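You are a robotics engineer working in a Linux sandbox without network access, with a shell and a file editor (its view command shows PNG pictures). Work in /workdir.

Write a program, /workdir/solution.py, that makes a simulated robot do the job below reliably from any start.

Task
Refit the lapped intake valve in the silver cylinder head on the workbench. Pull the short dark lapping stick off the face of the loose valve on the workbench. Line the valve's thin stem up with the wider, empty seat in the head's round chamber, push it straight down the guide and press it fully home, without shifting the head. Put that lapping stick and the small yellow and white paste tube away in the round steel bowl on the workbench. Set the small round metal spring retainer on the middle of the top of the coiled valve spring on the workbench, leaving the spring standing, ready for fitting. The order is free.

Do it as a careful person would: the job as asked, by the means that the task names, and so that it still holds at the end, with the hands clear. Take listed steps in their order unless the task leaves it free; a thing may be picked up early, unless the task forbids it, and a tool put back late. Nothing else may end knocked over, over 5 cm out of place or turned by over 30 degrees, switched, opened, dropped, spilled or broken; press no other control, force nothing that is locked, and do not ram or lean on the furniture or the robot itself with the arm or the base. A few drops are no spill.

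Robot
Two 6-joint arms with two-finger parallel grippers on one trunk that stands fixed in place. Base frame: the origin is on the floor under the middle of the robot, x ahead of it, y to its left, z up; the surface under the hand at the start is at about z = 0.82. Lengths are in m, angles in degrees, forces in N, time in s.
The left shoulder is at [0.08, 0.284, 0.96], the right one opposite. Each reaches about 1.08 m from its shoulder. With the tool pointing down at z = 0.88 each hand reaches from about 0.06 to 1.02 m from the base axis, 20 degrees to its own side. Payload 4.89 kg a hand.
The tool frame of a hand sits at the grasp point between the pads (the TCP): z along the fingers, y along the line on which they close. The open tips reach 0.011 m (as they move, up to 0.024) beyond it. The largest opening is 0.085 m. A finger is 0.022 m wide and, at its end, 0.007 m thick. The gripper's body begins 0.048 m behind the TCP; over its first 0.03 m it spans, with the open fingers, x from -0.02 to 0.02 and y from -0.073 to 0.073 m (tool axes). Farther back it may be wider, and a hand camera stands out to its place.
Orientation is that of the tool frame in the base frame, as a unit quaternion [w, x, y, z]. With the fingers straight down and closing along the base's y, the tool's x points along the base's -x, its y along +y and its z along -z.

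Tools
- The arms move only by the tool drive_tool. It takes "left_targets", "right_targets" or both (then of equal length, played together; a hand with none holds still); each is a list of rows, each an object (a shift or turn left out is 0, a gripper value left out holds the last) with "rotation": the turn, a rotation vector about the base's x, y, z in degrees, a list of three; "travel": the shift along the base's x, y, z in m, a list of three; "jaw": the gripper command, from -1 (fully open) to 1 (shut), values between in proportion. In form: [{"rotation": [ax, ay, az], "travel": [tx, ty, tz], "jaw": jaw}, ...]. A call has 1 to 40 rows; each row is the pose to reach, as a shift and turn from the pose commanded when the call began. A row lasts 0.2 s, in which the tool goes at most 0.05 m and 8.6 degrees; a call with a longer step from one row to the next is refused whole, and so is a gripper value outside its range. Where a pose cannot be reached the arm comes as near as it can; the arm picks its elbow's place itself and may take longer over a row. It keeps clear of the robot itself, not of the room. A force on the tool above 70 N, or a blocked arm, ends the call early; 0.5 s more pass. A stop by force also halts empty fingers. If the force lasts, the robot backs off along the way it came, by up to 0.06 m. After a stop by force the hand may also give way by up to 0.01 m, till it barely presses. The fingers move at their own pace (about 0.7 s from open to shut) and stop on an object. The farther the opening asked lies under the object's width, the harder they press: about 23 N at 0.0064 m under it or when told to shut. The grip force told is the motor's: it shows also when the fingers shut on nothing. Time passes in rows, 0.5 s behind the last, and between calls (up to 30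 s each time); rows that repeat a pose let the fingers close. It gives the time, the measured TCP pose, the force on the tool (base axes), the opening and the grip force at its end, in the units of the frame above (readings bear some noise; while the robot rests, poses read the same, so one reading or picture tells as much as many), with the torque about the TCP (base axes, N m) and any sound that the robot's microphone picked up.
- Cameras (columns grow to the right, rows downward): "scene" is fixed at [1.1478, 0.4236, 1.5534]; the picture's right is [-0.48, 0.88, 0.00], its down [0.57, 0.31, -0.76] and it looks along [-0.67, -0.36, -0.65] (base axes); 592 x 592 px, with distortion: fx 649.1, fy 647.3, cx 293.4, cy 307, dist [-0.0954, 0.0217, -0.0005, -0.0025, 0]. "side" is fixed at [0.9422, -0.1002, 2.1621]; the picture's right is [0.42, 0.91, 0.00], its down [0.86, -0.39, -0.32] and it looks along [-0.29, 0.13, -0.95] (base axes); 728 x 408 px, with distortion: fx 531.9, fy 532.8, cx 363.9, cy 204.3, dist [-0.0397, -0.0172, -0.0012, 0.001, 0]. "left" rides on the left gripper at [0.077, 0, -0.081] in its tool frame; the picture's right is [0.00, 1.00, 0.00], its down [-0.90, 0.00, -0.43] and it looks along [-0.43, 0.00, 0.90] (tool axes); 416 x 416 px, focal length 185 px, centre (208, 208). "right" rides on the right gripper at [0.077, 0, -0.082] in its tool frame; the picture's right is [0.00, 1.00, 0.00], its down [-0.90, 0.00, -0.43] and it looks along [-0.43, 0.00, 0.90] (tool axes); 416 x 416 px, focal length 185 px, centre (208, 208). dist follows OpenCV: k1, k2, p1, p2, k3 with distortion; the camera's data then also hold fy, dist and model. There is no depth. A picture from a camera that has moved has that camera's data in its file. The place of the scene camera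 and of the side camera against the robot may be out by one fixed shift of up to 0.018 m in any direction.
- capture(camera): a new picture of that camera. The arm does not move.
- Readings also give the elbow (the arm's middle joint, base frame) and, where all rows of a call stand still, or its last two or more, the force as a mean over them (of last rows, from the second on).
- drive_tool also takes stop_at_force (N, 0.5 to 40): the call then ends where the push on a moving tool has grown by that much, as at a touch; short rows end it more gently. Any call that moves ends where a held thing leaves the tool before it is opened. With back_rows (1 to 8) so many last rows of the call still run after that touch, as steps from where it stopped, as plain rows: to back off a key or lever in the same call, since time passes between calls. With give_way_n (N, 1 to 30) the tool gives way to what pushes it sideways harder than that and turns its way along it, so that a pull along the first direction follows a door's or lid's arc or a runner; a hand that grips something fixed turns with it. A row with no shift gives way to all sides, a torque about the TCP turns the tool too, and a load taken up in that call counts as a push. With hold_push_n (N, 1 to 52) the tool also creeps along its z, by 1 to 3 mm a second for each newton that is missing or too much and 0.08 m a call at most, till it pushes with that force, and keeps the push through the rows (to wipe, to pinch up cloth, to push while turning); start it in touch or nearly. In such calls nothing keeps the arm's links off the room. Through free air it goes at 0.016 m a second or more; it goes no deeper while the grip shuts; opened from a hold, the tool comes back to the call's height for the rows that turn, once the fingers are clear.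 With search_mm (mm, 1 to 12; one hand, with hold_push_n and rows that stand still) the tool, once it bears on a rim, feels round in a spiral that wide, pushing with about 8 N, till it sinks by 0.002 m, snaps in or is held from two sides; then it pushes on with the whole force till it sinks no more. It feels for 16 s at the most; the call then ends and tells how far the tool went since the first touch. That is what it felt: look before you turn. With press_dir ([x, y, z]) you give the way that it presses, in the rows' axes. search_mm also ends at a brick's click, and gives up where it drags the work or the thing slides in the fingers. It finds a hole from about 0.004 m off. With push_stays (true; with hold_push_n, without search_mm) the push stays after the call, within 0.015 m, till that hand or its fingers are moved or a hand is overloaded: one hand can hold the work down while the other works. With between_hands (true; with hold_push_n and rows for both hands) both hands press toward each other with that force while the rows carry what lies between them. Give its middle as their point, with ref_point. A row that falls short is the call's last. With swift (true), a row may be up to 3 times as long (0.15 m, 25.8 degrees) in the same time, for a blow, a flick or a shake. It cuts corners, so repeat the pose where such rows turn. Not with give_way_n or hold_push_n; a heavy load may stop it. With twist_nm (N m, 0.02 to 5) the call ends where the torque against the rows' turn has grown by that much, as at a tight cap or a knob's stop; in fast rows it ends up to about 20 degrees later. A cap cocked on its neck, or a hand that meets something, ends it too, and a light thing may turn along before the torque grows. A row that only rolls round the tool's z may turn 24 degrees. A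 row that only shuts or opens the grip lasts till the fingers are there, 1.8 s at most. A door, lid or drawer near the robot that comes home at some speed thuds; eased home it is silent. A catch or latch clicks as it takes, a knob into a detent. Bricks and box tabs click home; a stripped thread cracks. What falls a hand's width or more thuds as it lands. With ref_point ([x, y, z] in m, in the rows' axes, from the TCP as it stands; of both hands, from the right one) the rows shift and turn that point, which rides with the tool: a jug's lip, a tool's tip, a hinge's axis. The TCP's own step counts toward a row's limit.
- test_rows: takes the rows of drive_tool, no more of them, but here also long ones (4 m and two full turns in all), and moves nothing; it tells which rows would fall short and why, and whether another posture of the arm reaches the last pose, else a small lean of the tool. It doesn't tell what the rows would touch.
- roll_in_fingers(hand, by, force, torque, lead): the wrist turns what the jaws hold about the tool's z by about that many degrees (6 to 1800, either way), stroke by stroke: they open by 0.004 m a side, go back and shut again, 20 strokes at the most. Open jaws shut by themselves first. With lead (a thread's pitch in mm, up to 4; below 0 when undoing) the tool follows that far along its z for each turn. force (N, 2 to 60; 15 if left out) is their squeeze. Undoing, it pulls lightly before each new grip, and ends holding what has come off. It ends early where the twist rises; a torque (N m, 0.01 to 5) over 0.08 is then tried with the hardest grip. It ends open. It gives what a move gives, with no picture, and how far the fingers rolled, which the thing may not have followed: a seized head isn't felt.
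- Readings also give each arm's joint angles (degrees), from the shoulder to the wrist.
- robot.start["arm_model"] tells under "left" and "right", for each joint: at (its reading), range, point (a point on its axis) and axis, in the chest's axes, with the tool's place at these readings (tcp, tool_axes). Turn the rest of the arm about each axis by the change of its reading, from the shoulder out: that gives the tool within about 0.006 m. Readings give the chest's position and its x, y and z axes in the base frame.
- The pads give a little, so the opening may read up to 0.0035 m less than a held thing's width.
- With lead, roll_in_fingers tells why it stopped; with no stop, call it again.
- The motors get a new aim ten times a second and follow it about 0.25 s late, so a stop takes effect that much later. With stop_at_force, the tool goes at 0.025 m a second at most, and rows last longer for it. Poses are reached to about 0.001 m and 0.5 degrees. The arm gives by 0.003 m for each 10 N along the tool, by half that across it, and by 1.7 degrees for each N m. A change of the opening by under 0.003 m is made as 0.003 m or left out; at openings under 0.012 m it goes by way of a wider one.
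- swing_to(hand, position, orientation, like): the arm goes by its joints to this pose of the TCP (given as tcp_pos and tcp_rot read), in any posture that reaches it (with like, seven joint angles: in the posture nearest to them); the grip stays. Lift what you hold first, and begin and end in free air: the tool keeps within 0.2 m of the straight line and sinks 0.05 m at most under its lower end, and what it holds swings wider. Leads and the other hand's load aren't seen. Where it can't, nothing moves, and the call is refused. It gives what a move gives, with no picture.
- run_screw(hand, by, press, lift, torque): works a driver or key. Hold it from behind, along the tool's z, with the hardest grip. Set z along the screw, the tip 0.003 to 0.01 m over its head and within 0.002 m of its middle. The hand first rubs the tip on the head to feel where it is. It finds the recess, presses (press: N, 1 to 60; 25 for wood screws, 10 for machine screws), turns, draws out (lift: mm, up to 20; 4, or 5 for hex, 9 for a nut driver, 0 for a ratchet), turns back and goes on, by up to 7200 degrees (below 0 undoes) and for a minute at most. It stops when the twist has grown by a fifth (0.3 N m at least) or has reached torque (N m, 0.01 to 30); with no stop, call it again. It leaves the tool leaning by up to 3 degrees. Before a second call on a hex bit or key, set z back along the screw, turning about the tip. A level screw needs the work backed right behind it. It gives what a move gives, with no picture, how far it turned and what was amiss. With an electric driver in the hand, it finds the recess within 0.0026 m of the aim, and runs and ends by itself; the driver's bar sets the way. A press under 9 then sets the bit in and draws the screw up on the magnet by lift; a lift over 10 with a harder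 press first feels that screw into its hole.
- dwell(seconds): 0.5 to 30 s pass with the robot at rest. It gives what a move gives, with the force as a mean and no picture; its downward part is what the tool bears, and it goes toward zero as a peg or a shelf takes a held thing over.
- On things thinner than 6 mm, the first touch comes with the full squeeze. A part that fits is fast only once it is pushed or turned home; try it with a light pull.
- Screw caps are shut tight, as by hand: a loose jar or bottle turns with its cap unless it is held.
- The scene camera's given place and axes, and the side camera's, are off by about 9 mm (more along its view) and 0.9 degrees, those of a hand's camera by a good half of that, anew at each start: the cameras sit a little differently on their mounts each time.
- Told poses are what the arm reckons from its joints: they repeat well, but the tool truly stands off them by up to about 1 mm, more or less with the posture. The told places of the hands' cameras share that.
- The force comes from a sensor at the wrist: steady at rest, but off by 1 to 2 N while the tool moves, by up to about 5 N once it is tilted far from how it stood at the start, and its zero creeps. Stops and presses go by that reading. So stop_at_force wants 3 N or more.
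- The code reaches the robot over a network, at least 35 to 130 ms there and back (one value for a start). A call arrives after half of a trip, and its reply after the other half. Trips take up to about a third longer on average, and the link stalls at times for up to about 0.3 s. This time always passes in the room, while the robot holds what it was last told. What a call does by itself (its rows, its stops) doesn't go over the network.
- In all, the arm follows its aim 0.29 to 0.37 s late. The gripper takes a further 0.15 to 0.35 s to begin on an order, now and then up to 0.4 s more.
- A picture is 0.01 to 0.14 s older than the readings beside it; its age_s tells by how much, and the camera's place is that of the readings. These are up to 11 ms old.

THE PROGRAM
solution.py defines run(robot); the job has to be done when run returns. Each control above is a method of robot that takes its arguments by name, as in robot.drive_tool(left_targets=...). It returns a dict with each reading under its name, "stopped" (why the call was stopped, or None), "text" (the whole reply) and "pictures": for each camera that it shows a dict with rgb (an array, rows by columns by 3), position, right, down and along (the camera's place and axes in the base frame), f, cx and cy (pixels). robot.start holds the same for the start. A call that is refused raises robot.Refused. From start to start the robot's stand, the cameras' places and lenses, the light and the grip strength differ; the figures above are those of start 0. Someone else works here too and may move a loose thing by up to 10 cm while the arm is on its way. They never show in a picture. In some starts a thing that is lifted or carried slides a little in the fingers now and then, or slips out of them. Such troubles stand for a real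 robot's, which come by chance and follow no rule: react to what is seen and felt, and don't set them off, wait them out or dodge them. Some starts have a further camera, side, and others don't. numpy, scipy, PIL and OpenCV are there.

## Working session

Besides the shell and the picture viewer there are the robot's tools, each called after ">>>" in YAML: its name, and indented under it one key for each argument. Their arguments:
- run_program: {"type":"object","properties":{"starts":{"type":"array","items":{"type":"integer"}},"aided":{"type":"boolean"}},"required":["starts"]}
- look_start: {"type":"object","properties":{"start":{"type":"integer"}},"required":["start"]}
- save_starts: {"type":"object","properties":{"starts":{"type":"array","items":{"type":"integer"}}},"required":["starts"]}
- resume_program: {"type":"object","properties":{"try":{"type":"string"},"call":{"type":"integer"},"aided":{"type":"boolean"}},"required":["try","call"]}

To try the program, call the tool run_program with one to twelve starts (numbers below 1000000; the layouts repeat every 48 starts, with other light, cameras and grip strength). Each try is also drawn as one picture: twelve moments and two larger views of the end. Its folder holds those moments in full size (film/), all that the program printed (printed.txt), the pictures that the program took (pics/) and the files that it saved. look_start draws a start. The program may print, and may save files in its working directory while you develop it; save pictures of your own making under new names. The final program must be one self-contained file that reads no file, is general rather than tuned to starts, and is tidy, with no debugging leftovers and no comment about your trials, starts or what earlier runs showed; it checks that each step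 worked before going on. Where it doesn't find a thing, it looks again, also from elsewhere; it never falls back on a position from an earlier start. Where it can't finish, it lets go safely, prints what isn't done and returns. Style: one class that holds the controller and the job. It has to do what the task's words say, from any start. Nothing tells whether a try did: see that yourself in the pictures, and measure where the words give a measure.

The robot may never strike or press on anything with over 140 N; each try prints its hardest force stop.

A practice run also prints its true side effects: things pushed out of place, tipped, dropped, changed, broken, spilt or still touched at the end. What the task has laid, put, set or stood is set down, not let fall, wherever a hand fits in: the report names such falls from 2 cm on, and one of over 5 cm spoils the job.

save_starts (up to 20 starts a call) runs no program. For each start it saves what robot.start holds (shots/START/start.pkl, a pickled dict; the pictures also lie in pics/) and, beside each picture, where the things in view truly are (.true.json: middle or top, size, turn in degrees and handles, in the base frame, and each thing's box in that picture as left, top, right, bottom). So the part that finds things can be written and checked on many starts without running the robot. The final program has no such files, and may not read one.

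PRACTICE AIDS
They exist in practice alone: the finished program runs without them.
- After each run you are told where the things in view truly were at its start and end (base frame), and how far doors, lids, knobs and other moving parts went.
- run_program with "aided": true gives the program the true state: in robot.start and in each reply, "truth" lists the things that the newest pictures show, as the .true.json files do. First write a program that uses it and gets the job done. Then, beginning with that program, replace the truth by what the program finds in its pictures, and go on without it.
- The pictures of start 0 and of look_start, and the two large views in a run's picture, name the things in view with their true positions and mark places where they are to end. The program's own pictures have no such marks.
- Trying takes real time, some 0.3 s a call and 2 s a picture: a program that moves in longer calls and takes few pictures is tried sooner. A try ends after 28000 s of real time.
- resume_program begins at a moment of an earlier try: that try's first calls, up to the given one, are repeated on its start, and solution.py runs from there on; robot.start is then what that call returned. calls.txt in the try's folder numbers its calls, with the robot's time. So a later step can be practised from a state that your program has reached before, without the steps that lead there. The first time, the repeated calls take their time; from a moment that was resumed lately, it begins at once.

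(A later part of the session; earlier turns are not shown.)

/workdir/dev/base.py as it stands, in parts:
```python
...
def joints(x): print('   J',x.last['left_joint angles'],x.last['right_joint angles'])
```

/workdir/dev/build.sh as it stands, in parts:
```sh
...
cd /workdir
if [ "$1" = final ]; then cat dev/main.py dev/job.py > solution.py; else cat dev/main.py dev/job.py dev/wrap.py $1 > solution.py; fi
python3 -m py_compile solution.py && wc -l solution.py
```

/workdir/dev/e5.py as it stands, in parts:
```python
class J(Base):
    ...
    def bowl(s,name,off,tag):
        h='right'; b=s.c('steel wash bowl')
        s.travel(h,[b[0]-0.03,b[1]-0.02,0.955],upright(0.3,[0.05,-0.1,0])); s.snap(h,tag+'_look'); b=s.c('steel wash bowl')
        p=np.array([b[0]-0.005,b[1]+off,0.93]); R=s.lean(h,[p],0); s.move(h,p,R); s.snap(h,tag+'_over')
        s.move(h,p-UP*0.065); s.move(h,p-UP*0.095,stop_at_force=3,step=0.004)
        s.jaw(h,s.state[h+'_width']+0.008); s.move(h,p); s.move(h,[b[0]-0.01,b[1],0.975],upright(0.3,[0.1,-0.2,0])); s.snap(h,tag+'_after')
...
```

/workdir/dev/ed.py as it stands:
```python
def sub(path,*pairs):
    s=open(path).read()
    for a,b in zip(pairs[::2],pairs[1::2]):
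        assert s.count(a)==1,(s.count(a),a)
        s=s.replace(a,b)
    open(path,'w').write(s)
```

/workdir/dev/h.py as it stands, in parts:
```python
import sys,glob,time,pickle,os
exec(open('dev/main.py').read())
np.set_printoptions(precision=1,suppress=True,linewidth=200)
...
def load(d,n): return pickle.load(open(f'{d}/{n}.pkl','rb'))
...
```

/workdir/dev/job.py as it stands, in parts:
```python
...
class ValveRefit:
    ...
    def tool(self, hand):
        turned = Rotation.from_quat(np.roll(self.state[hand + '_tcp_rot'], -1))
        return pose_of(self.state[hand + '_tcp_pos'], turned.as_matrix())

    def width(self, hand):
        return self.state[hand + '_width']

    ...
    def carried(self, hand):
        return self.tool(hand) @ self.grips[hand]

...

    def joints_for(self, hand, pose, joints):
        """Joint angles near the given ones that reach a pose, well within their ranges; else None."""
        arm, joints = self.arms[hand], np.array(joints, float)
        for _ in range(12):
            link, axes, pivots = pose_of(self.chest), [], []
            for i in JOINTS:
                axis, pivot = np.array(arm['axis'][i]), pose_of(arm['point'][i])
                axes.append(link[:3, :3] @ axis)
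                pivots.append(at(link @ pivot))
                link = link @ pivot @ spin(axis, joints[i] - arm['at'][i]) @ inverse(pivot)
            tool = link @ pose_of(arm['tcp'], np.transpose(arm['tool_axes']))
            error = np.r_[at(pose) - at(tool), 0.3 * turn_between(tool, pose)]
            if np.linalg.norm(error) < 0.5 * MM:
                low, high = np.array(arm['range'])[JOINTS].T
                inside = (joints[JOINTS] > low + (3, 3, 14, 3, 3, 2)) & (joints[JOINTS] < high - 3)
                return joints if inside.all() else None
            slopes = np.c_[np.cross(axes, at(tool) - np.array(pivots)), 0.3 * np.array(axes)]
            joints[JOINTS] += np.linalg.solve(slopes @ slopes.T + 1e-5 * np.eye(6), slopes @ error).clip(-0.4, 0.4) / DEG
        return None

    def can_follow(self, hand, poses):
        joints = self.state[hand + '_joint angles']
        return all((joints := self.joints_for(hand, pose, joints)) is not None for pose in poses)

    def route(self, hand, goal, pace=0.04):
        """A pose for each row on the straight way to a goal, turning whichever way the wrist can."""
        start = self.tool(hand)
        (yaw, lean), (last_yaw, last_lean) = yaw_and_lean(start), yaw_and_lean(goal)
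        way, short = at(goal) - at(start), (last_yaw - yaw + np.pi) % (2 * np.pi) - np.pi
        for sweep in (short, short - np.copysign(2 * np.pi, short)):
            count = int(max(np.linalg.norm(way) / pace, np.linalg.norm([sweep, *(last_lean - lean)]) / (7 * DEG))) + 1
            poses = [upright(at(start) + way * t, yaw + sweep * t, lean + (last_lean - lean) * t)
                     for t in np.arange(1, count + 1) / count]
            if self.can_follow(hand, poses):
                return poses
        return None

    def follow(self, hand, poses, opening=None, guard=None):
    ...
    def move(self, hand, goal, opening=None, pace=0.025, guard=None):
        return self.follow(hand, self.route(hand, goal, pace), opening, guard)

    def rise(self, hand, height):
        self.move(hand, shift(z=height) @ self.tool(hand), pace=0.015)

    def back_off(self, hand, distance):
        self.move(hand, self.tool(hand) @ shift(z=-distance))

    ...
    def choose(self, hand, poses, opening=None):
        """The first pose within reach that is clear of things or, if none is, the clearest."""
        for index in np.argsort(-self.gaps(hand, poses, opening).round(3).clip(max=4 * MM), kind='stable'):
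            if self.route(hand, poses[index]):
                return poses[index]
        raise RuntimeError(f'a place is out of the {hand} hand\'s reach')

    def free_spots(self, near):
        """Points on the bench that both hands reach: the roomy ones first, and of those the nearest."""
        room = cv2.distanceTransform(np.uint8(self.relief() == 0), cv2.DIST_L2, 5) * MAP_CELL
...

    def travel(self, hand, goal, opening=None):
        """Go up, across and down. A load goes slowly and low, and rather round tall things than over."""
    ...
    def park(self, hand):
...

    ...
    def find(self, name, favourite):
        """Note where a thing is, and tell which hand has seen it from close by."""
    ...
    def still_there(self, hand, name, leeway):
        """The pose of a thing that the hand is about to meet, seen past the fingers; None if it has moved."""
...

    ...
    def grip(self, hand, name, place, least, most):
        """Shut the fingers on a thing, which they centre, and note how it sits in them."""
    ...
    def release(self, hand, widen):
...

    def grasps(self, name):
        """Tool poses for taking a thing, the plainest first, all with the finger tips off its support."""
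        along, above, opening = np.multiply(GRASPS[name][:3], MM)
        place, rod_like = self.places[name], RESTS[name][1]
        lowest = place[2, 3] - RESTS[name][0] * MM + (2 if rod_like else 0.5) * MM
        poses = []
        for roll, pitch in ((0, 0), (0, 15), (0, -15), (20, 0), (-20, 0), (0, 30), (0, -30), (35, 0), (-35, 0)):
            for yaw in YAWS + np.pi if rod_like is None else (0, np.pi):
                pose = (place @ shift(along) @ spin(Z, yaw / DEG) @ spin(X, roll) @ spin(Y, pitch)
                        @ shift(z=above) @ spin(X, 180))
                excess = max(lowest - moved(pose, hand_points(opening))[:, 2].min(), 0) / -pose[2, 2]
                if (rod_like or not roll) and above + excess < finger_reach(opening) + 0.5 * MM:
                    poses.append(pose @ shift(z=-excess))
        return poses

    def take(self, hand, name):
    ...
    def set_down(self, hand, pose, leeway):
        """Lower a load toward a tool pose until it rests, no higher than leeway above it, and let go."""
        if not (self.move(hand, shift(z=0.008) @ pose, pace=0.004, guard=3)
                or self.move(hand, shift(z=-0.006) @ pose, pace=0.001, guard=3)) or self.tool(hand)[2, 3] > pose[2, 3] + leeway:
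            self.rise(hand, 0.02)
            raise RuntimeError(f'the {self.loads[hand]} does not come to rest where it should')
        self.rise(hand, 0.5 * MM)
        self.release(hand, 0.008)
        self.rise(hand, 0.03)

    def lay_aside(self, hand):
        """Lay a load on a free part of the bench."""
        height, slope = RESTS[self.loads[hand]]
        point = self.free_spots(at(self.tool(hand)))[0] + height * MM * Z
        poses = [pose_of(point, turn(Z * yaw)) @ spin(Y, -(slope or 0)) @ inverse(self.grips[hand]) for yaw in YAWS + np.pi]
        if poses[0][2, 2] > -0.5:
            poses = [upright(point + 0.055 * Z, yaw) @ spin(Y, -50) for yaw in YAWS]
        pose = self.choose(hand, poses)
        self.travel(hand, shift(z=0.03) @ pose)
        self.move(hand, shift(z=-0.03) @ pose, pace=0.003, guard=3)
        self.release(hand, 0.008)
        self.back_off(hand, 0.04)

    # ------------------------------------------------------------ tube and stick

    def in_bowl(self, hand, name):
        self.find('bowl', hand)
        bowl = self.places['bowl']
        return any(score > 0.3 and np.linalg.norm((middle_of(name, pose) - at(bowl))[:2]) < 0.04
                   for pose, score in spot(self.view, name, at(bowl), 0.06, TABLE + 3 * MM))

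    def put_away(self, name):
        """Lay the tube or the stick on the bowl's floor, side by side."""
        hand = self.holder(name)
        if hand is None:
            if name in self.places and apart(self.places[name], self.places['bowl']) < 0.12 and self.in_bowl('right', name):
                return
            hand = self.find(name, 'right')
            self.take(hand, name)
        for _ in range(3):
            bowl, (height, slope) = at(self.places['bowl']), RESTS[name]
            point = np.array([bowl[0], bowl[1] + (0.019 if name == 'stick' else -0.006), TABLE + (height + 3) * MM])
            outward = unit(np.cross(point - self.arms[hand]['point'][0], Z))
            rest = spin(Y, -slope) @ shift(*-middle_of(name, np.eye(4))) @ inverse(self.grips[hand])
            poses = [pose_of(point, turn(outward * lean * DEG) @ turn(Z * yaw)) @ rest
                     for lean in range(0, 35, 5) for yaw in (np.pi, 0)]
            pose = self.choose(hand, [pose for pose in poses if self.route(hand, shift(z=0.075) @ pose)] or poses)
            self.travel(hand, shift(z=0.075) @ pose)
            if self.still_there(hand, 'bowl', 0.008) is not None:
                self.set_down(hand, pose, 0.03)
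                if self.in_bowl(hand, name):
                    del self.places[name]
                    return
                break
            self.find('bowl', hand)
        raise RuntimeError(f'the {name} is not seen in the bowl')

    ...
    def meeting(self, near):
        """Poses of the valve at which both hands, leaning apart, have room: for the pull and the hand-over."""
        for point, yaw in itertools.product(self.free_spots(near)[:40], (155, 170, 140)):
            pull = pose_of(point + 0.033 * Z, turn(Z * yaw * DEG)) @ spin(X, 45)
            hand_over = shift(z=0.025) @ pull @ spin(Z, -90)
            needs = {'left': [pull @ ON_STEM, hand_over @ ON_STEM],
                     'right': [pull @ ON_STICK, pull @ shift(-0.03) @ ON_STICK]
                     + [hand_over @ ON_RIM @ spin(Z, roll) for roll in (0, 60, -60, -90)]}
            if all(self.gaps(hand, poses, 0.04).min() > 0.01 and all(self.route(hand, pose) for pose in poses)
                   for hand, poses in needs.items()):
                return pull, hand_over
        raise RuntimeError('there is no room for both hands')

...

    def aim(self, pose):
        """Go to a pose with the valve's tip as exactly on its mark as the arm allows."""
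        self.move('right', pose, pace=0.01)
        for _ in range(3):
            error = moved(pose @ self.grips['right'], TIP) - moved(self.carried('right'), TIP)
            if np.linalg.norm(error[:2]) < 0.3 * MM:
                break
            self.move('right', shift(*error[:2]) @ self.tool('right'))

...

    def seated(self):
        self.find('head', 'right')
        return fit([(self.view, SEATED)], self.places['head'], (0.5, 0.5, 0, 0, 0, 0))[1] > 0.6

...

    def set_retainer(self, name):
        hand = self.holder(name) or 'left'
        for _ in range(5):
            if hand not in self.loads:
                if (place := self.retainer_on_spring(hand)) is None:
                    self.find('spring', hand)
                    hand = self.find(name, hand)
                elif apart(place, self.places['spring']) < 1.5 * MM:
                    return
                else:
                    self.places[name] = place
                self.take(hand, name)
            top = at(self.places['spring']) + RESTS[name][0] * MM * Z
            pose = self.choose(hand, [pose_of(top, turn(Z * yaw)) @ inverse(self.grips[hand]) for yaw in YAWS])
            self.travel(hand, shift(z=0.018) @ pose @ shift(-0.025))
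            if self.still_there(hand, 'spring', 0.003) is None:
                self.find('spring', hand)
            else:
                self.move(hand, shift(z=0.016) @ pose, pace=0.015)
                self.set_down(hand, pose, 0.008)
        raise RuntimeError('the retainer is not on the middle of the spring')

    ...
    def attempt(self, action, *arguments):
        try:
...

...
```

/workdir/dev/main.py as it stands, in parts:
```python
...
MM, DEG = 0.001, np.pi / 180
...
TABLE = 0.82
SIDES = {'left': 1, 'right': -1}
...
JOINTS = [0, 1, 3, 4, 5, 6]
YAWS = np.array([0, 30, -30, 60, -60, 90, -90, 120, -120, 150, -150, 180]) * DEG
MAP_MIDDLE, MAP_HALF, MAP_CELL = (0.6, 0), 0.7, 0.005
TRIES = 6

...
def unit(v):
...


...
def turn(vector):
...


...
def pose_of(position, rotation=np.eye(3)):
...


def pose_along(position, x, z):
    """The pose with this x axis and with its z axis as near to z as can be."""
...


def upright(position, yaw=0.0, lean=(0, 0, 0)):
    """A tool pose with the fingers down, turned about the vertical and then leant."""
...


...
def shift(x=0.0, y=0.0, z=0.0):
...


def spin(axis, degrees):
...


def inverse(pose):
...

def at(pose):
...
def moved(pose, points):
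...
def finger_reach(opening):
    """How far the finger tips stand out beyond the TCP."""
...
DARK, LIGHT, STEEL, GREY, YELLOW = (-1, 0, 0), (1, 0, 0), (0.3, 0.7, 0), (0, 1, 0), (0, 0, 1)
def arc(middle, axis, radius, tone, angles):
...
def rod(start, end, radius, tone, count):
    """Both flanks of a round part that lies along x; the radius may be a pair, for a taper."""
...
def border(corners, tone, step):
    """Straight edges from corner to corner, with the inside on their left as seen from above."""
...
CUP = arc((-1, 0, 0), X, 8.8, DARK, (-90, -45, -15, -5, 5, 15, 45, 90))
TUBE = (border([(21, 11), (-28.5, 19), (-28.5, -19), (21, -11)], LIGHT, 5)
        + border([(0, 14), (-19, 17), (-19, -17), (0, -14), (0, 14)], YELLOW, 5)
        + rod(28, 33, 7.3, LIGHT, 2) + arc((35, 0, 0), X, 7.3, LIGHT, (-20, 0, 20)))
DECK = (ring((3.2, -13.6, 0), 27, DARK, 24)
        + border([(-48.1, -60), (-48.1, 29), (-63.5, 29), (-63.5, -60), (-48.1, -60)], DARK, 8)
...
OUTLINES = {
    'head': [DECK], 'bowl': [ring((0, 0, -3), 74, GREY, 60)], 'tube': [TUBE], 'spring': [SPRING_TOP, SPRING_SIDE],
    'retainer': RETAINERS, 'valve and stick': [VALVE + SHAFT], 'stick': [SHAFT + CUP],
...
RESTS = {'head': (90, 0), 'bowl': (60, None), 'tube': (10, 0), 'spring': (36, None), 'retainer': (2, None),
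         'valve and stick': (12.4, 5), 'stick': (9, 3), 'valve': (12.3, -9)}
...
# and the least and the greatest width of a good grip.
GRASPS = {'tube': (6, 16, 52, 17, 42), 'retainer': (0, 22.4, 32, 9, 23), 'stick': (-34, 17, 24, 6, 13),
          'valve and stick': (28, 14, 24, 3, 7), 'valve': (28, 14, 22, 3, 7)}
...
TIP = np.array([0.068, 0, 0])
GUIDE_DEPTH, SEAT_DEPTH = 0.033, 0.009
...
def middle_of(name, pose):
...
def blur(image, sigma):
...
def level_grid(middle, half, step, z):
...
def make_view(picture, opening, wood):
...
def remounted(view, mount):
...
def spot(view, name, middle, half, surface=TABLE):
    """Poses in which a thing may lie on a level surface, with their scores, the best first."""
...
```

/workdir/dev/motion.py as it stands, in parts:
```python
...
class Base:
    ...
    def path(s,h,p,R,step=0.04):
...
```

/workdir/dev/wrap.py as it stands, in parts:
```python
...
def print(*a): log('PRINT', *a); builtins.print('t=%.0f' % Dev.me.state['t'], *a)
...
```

```bash
cd /workdir && grep -m1 -B14 -A8 "out of the right" runs/012_start2/log.txt | cut -c1-160; grep -n -B6 "Trouble: the .* slipped" runs/012_start8/log.txt | cut -c1-170 | grep -v pic; grep -A12 "Trouble: the stick slipped" runs/012_start8/log.txt | grep MOVED; grep -c "" runs/012_start*/calls.txt; tail -qn1 runs/012_start*/log.txt
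```

```text
   #133 t=279 L [436.8  80.  990.2] yaw -0 lean 0 e [-0.2 -0.   0.2] F [-0.3, -0.2, 0.0] w 85.2  travel<look_down
      pic 036 left
      spot tube 36 
   #136 t=284 L [437.1 330.1 990.1] yaw -0 lean 0 e [0.1 0.1 0.1] F [-0.6, -0.5, 0.1] w 85.2  travel<look_down
      pic 037 left
      spot tube 37 
   #139 t=287 L [ 399.6  499.8 1149.8] yaw 0 lean 0 e [-0.4 -0.2 -0.2] F [-0.3, -0.5, 0.6] w 85.2  travel<park
   #140 t=292 R [ 816.6  -81.1 1060.3] yaw -0 lean 0 e [-0.4 -1.1  0.3] F [-0.1, 0.5, 0.5] w 38.7  travel<look_down
      pic 038 right
      spot tube 38 0.41 [836.1   2.6 830. ] yaw 174 | 0.32 [652.3  53.7 830. ] yaw 71
   #143 t=298 R [871.9 -62.7 933. ] yaw -60 lean 0 e [0.6 1.  0.7] F [0.1, 0.1, 1.2] w 38.7  travel<look_down
   #144 t=298 R [870.8 -64.  929.8] yaw -60 lean 0 e [-0.5 -0.3 -0.2] F [0.1, 0.3, 1.0] w 38.7  travel<look_down
      pic 039 right
      spot tube 39 0.27 [864.4 -48.  830. ] yaw 120 | 0.26 [835.6 -26.3 830. ] yaw 1
PRINT Trouble: a place is out of the right hand's reach.
clear_hands
PRINT Trouble: a place is out of the right hand's reach.
put_away tube
in_bowl right tube
find bowl right
   #147 t=301 R [870.9 -64.  931.6] yaw -60 lean 0 e [ 0.1  0.  -0.6] F [-0.4, 0.1, 0.0] w 38.7  travel<look_down
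   #148 t=303 R [830.8 -67.9 980.6] yaw -90 lean 0 e [ 0.4 -0.1  0.6] F [-0.1, 0.4, 0.6] w 38.7  travel<look_down
      pic 040 right
124-   #82 t=180 R [ 522.8 -270.1  886.2] yaw -1 lean 0 e [-0.5  0.1  0.2] F [-0.5, 0.7, 0.5] w 52.4  travel<take
126-      fit <genexpr> 0.63 d [ 4.6 -0.   0. ] rot [ 0.   0.  -0.2]
127-   #85 t=184 R [ 522.8 -270.2  845.7] yaw -1 lean 0 e [-0.5  0.  -0.3] F [-0.7, 0.8, 0.4] w 52.4  take<g
128-   #86 jaws right 0.0 -> 30.0 F [-0.4, 0.6, 0.5]
129-      TEXT ['stopped in row 5 (right hand): the held thing left the tool; the commanded pose is now the measured one']
130:PRINT Trouble: the tube slipped out of the right hand.
--
393-   #279 jaws left 0.0 -> 4.8 F [-0.2, 0.2, 0.0]
394-meeting
395-   at [500. 100. 853.] yaw 140
396-   #280 t=506 L [591.9  48.4 874.1] yaw -21 lean 5 e [ 0.2  0.2 -0.3] F [0.0, 0.2, -0.2] w 4.8  travel<pull_stick_off
397-   #281 t=509 L [485.3 125.7 874.9] yaw -40 lean 45 e [0.  0.2 0.5] F [1.2, -1.7, -0.3] w 4.8  travel<pull_stick_off
398-      TEXT ['heard: thud', 'stopped in row 1 (left hand): the held thing left the tool; the commanded pose is now the measured one']
399:PRINT Trouble: the valve and stick slipped out of the left hand.
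--
433-      TEXT ['heard: pop']
434-   #305 t=548 R [510.9  42.9 863.5] yaw -26 lean 45 e [-0.   0.1 -0.4] F [-0.8, 0.1, 0.8] w 7.6  pull_stick_off<g
435-   #306 t=550 R [539.7  41.4 883. ] yaw -26 lean 0 e [-0.4  0.1  0.6] F [-1.4, 0.8, -0.5] w 7.6  pull_stick_off<g
436-put_away stick
437-   #307 t=552 R [540.1  41.3 919.5] yaw -26 lean 0 e [ 0.4 -0.1 -0.1] F [-1.2, 0.8, -0.4] w 7.6  travel<put_away
438-      TEXT ['stopped in row 15 (right hand): the held thing left the tool; the commanded pose is now the measured one']
439:PRINT Trouble: the stick slipped out of the right hand.
      MOVED intake valve [0.429, 0.095, 0.854] -> [0.47, 0.102, 0.856] -54.0 45
runs/012_start2/calls.txt:441
runs/012_start4/calls.txt:632
runs/012_start6/calls.txt:538
runs/012_start8/calls.txt:430
cpu 155.118633887
cpu 183.924579375
cpu 186.174627748
cpu 141.81421051700002
```

```bash
cd /workdir && python3 - <<'E'
import sys; sys.path.insert(0,'dev')
from ed import sub
sub('dev/main.py',
"""TUBE = (border([(21, 11), (-28.5, 19), (-28.5, -19), (21, -11)], LIGHT, 5)
        + border([(0, 14), (-19, 17), (-19, -17), (0, -14), (0, 14)], YELLOW, 5)
        + rod(28, 33, 7.3, LIGHT, 2) + arc((35, 0, 0), X, 7.3, LIGHT, (-20, 0, 20)))
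""","""TUBES = [border([(21, 11), (-28.5, 19), (-28.5, -19), (21, -11)], tone, 5)
         + border([(0, 14), (-19, 17), (-19, -17), (0, -14), (0, 14)], YELLOW, 5)
         + rod(28, 33, 7.3, tone, 2) + arc((35, 0, 0), X, 7.3, tone, (-20, 0, 20)) for tone in (LIGHT, DARK)]
""",
"'tube': [TUBE]","'tube': TUBES",
"'retainer': (0, 22.4, 32, 9, 23)","'retainer': (0, 24.8, 32, 9, 23)",
"TRIES = 6","TRIES = 8",
)
sub('dev/job.py',
'''    def joints_for(self, hand, pose, joints):
        """Joint angles near the given ones that reach a pose, well within their ranges; else None."""''',
'''    def joints_for(self, hand, pose, joints, spare):
        """Joint angles near the given ones that reach a pose with some degrees to spare; else None."""''',
"""                inside = (joints[JOINTS] > low + (3, 3, 14, 3, 3, 2)) & (joints[JOINTS] < high - 3)
                return joints if inside.all() else None
""","""                inside = (joints[JOINTS] > low + np.multiply(spare, (1, 1, 5, 1, 1, 1))) & (joints[JOINTS] < high - spare)
                return joints if inside.all() and np.min(pivots, 0)[2] > TABLE + 0.08 else None
""",
"def can_follow(self, hand, poses):","def can_follow(self, hand, poses, spare=0.5):",
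"self.joints_for(hand, pose, joints))","self.joints_for(hand, pose, joints, spare if pose is poses[-1] else 0.5))",
"def route(self, hand, goal, pace=0.04):","def route(self, hand, goal, pace=0.04, spare=0.5):",
"""            if self.can_follow(hand, poses):
                return poses
        return None
""","""            if self.can_follow(hand, poses, spare):
                return poses
        return None

    def reaches(self, hand, pose):
        return self.route(hand, pose, spare=4) is not None
""",
"if self.route(hand, poses[index]):","if self.reaches(hand, poses[index]):",
"if self.route(hand, shift(z=0.075) @ pose)]","if self.reaches(hand, shift(z=0.075) @ pose)]",
"all(self.route(hand, pose) for pose in poses)","all(self.reaches(hand, pose) for pose in poses)",
"if (rod_like or not roll) and above + excess < finger_reach(opening) + 0.5 * MM:","if (rod_like or not roll) and excess <= max(finger_reach(opening) - above - 2.5 * MM, 0):",
"@ spin(Y, -50) for yaw in YAWS]","@ spin(Y, 50) for yaw in YAWS]",
"""            bowl, (height, slope) = at(self.places['bowl']), RESTS[name]
            point = np.array([bowl[0], bowl[1] + (0.019 if name == 'stick' else -0.006), TABLE + (height + 3) * MM])
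            outward = unit(np.cross(point - self.arms[hand]['point'][0], Z))
            rest = spin(Y, -slope) @ shift(*-middle_of(name, np.eye(4))) @ inverse(self.grips[hand])
            poses = [pose_of(point, turn(outward * lean * DEG) @ turn(Z * yaw)) @ rest
                     for lean in range(0, 35, 5) for yaw in (np.pi, 0)]
""","""            middle, (height, slope) = at(self.places['bowl']) * (1, 1, 0), RESTS[name]
            berth = (pose_along(middle, middle - self.arms[hand]['point'][0], Z)
                     @ shift(0, 0.021 if name == 'stick' else -0.01, TABLE + (height + 3) * MM))
            rest = spin(Y, -slope) @ shift(*-middle_of(name, np.eye(4))) @ inverse(self.grips[hand])
            poses = [berth @ spin(Y, -lean) @ spin(Z, yaw) @ rest for lean in range(0, 35, 4) for yaw in (180, 0)]
""",
"""        self.rise(hand, 0.5 * MM)
        self.release(hand, 0.008)
""","""        self.release(hand, 0.006)
""",
"any(score > 0.3 and","any(score > 0.42 and",
)
s=open('dev/job.py').read()
a=s.index("    def aim(self, pose):"); b=s.index("    def seated(self):")
s=s[:a]+'''    def with_tip_at(self, point):
        """The pose of the right hand in which the valve hangs straight down with its tip at a point."""
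        return pose_along(point, -Z, -X) @ shift(*-TIP) @ inverse(self.grips['right'])

    def feel_for_guide(self, mouth):
        """Dab at the floor of the port, each time where the guide is now likeliest, until the tip sinks in."""
        cells = level_grid(mouth, 5 * MM, 0.2 * MM, mouth[2])
        belief = np.exp(-np.linalg.norm(cells - mouth, axis=2) / (0.7 * MM))
        for _ in range(20):
            aim = cells[np.unravel_index(blur(belief, 3).argmax(), belief.shape)]
            self.move('right', self.with_tip_at(aim + 3 * MM * Z), pace=0.01)
            self.move('right', self.with_tip_at(aim - 7 * MM * Z), pace=0.001, guard=4)
            tip = moved(self.carried('right'), TIP)
            if tip[2] < mouth[2] - 4 * MM:
                return True
            belief *= 1 - 0.95 * np.exp(-(np.linalg.norm(cells - tip, axis=2) / MM) ** 4)
            self.rise('right', 3 * MM)
        return False

    def insert(self):
        """Push the stem straight down the guide until the fingers meet the deck, and let the valve go."""
        for _ in range(3):
            guide = at(self.places['head'])
            self.travel('right', self.with_tip_at(guide + 0.015 * Z))
            if (head := self.still_there('right', 'head', 0.003)) is not None:
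                break
            self.find('head', 'right')
        else:
            raise RuntimeError('the head does not stay in its place')
        guide = (guide + at(head)) / 2
        if self.feel_for_guide(guide - GUIDE_DEPTH * Z):
            depth = self.carried('right')[2, 3] - guide[2] - 0.002
            self.move('right', shift(z=-depth) @ self.tool('right'), pace=0.002, guard=8)
        if self.carried('right')[2, 3] > guide[2] + 0.012:
            self.move('right', self.with_tip_at(guide + 0.015 * Z), pace=0.01)
            raise RuntimeError('the stem does not go down the guide')
        self.rise('right', MM)
        self.release('right', 0.01)
        self.rise('right', 0.02)

'''+s[b:]
s=s.replace('''    def set_retainer(self, name):''','''    def turn_over(self, hand):
        """Tip the retainer onto its flange: take it with the hand leaning one way and let go leaning the other."""
        self.lay_aside(hand, np.array([0.3, 0.1 * SIDES[hand], TABLE]))
        hand = self.find('retainer', hand)
        place, corner = self.places['retainer'], shift(0.011, 0, finger_reach(0.02))
        over = spin(Y, 72) @ shift(0.011, 0, -finger_reach(0.02))
        end = self.choose(hand, [upright(at(place), yaw) @ over for yaw in np.multiply((90, -90, 60, -60, 30, -30), DEG)], 0.03)
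        start = shift(z=-MM) @ end @ inverse(over) @ spin(Y, -46) @ inverse(corner)
        self.travel(hand, shift(z=0.03) @ start, 0.034)
        if self.move(hand, start, pace=0.002, guard=3):
            self.rise(hand, MM)
        self.grip(hand, 'retainer', place, 0.016, 0.023)
        self.travel(hand, shift(z=0.015) @ end)
        self.move(hand, end, pace=0.002, guard=3)
        self.release(hand, 0.014)
        self.rise(hand, 0.04)

    def set_retainer(self, name):''')
s=s.replace('''                self.take(hand, name)
            top =''','''                self.take(hand, name)
            if self.width(hand) > 0.016:
                self.turn_over(hand)
                continue
            top =''')
s=s.replace('''    def lay_aside(self, hand):''','''    def lay_aside(self, hand, near=None):''').replace("self.free_spots(at(self.tool(hand)))[0]","self.free_spots(at(self.tool(hand)) if near is None else near)[0]")
s=s.replace('''                self.back_off(hand, 0.04)
            self.park(hand)
''','''                self.attempt(self.back_off, hand, 0.04)
            self.park(hand)
''')
open('dev/job.py','w').write(s)
E
cat > dev/t11.py <<'E'
exec(open('dev/h.py').read())
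def P(f):
    p=pickle.load(open('runs/'+f+'.pkl','rb')); v=remounted(make_view(p,p['state'][p['cam']+'_width'],p['wood']),p['mount']); v['p']=p; return v
if __name__=='__main__':
  for f in('012_start6/022','012_start2/022','012_start6/027','012_start2/027','012_start4/027','012_start8/029','012_start6/120','012_start2/092','012_start8/092'):
    v=P(f); b=v['p']['truth']['steel wash bowl']['centre']
    print(f,[(n,['%.2f %s'%(s,(middle_of(n,p)-b)[:2]*1e3) for p,s in spot(v,n,b,0.06,TABLE+0.003)[:2]]) for n in('tube','stick')])
  for k in list(range(9,21))+[24]:
    v=P('012_start6/%03d'%k); print(k,['%.2f'%s for p,s in spot(v,'tube',at(v['pose']),0.17)[:3]],end=' ')
E
python3 dev/t11.py
```

```text
012_start6/022 [('tube', ['0.20 [-51.1  25.2]', '0.19 [  1.7 -21. ]']), ('stick', ['0.40 [ -1.2 -58.5]', '0.39 [ -8.6 -57.8]'])]
012_start2/022 [('tube', ['0.21 [-52.2  24.4]', '0.20 [-55.1  15.7]']), ('stick', ['0.41 [ -1.8 -58.6]', '0.38 [ -1.3 -58.8]'])]
012_start6/027 [('tube', ['0.88 [ 0.5 -5.3]', '0.42 [25.9 -8.6]']), ('stick', ['0.42 [ -1.7 -58.2]', '0.41 [  0.2 -58.6]'])]
012_start2/027 [('tube', ['0.85 [ 0.5 -6.8]', '0.42 [25.8 -9.9]']), ('stick', ['0.42 [ -1.  -58.2]', '0.41 [ -7.5 -57.8]'])]
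012_start4/027 [('tube', ['0.88 [ 4.5 -6.6]', '0.44 [ 28.8 -10.5]']), ('stick', ['0.42 [  2.7 -17. ]', '0.39 [ 13.1 -57.5]'])]
012_start8/029 [('tube', ['0.70 [ 0.  -6.7]', '0.42 [25.5 -9.6]']), ('stick', ['0.41 [ -2.1 -18. ]', '0.38 [-56.9 -10.7]'])]
012_start6/120 [('tube', ['0.84 [  0.1 -11. ]', '0.43 [ 25.6 -14.3]']), ('stick', ['0.65 [ 1.3 16.1]', '0.54 [-1.2 16.3]'])]
012_start2/092 [('tube', ['0.86 [ -0.4 -13.3]', '0.44 [ 24.7 -17.2]']), ('stick', ['0.66 [ 0.4 18.9]', '0.50 [13.1 19.4]'])]
012_start8/092 [('tube', ['0.72 [  1.6 -14. ]', '0.43 [ 27.6 -14.7]']), ('stick', ['0.54 [-0.4 17.8]', '0.45 [16.7 18.3]'])]
9 ['0.37', '0.37', '0.35'] 10 ['0.79', '0.53', '0.47'] 11 ['0.39', '0.36', '0.31'] 12 ['0.76', '0.44', '0.42'] 13 ['0.40', '0.39', '0.38'] 14 ['0.42', '0.38', '0.36'] 15 ['0.37', '0.33', '0.31'] 16 ['0.40', '0.40', '0.39'] 17 ['0.47', '0.40', '0.39'] 18 ['0.35', '0.34', '0.31'] 19 ['0.44', '0.40', '0.39'] 20 ['0.41', '0.38', '0.38'] 24 ['0.94', '0.47', '0.38'] 
```

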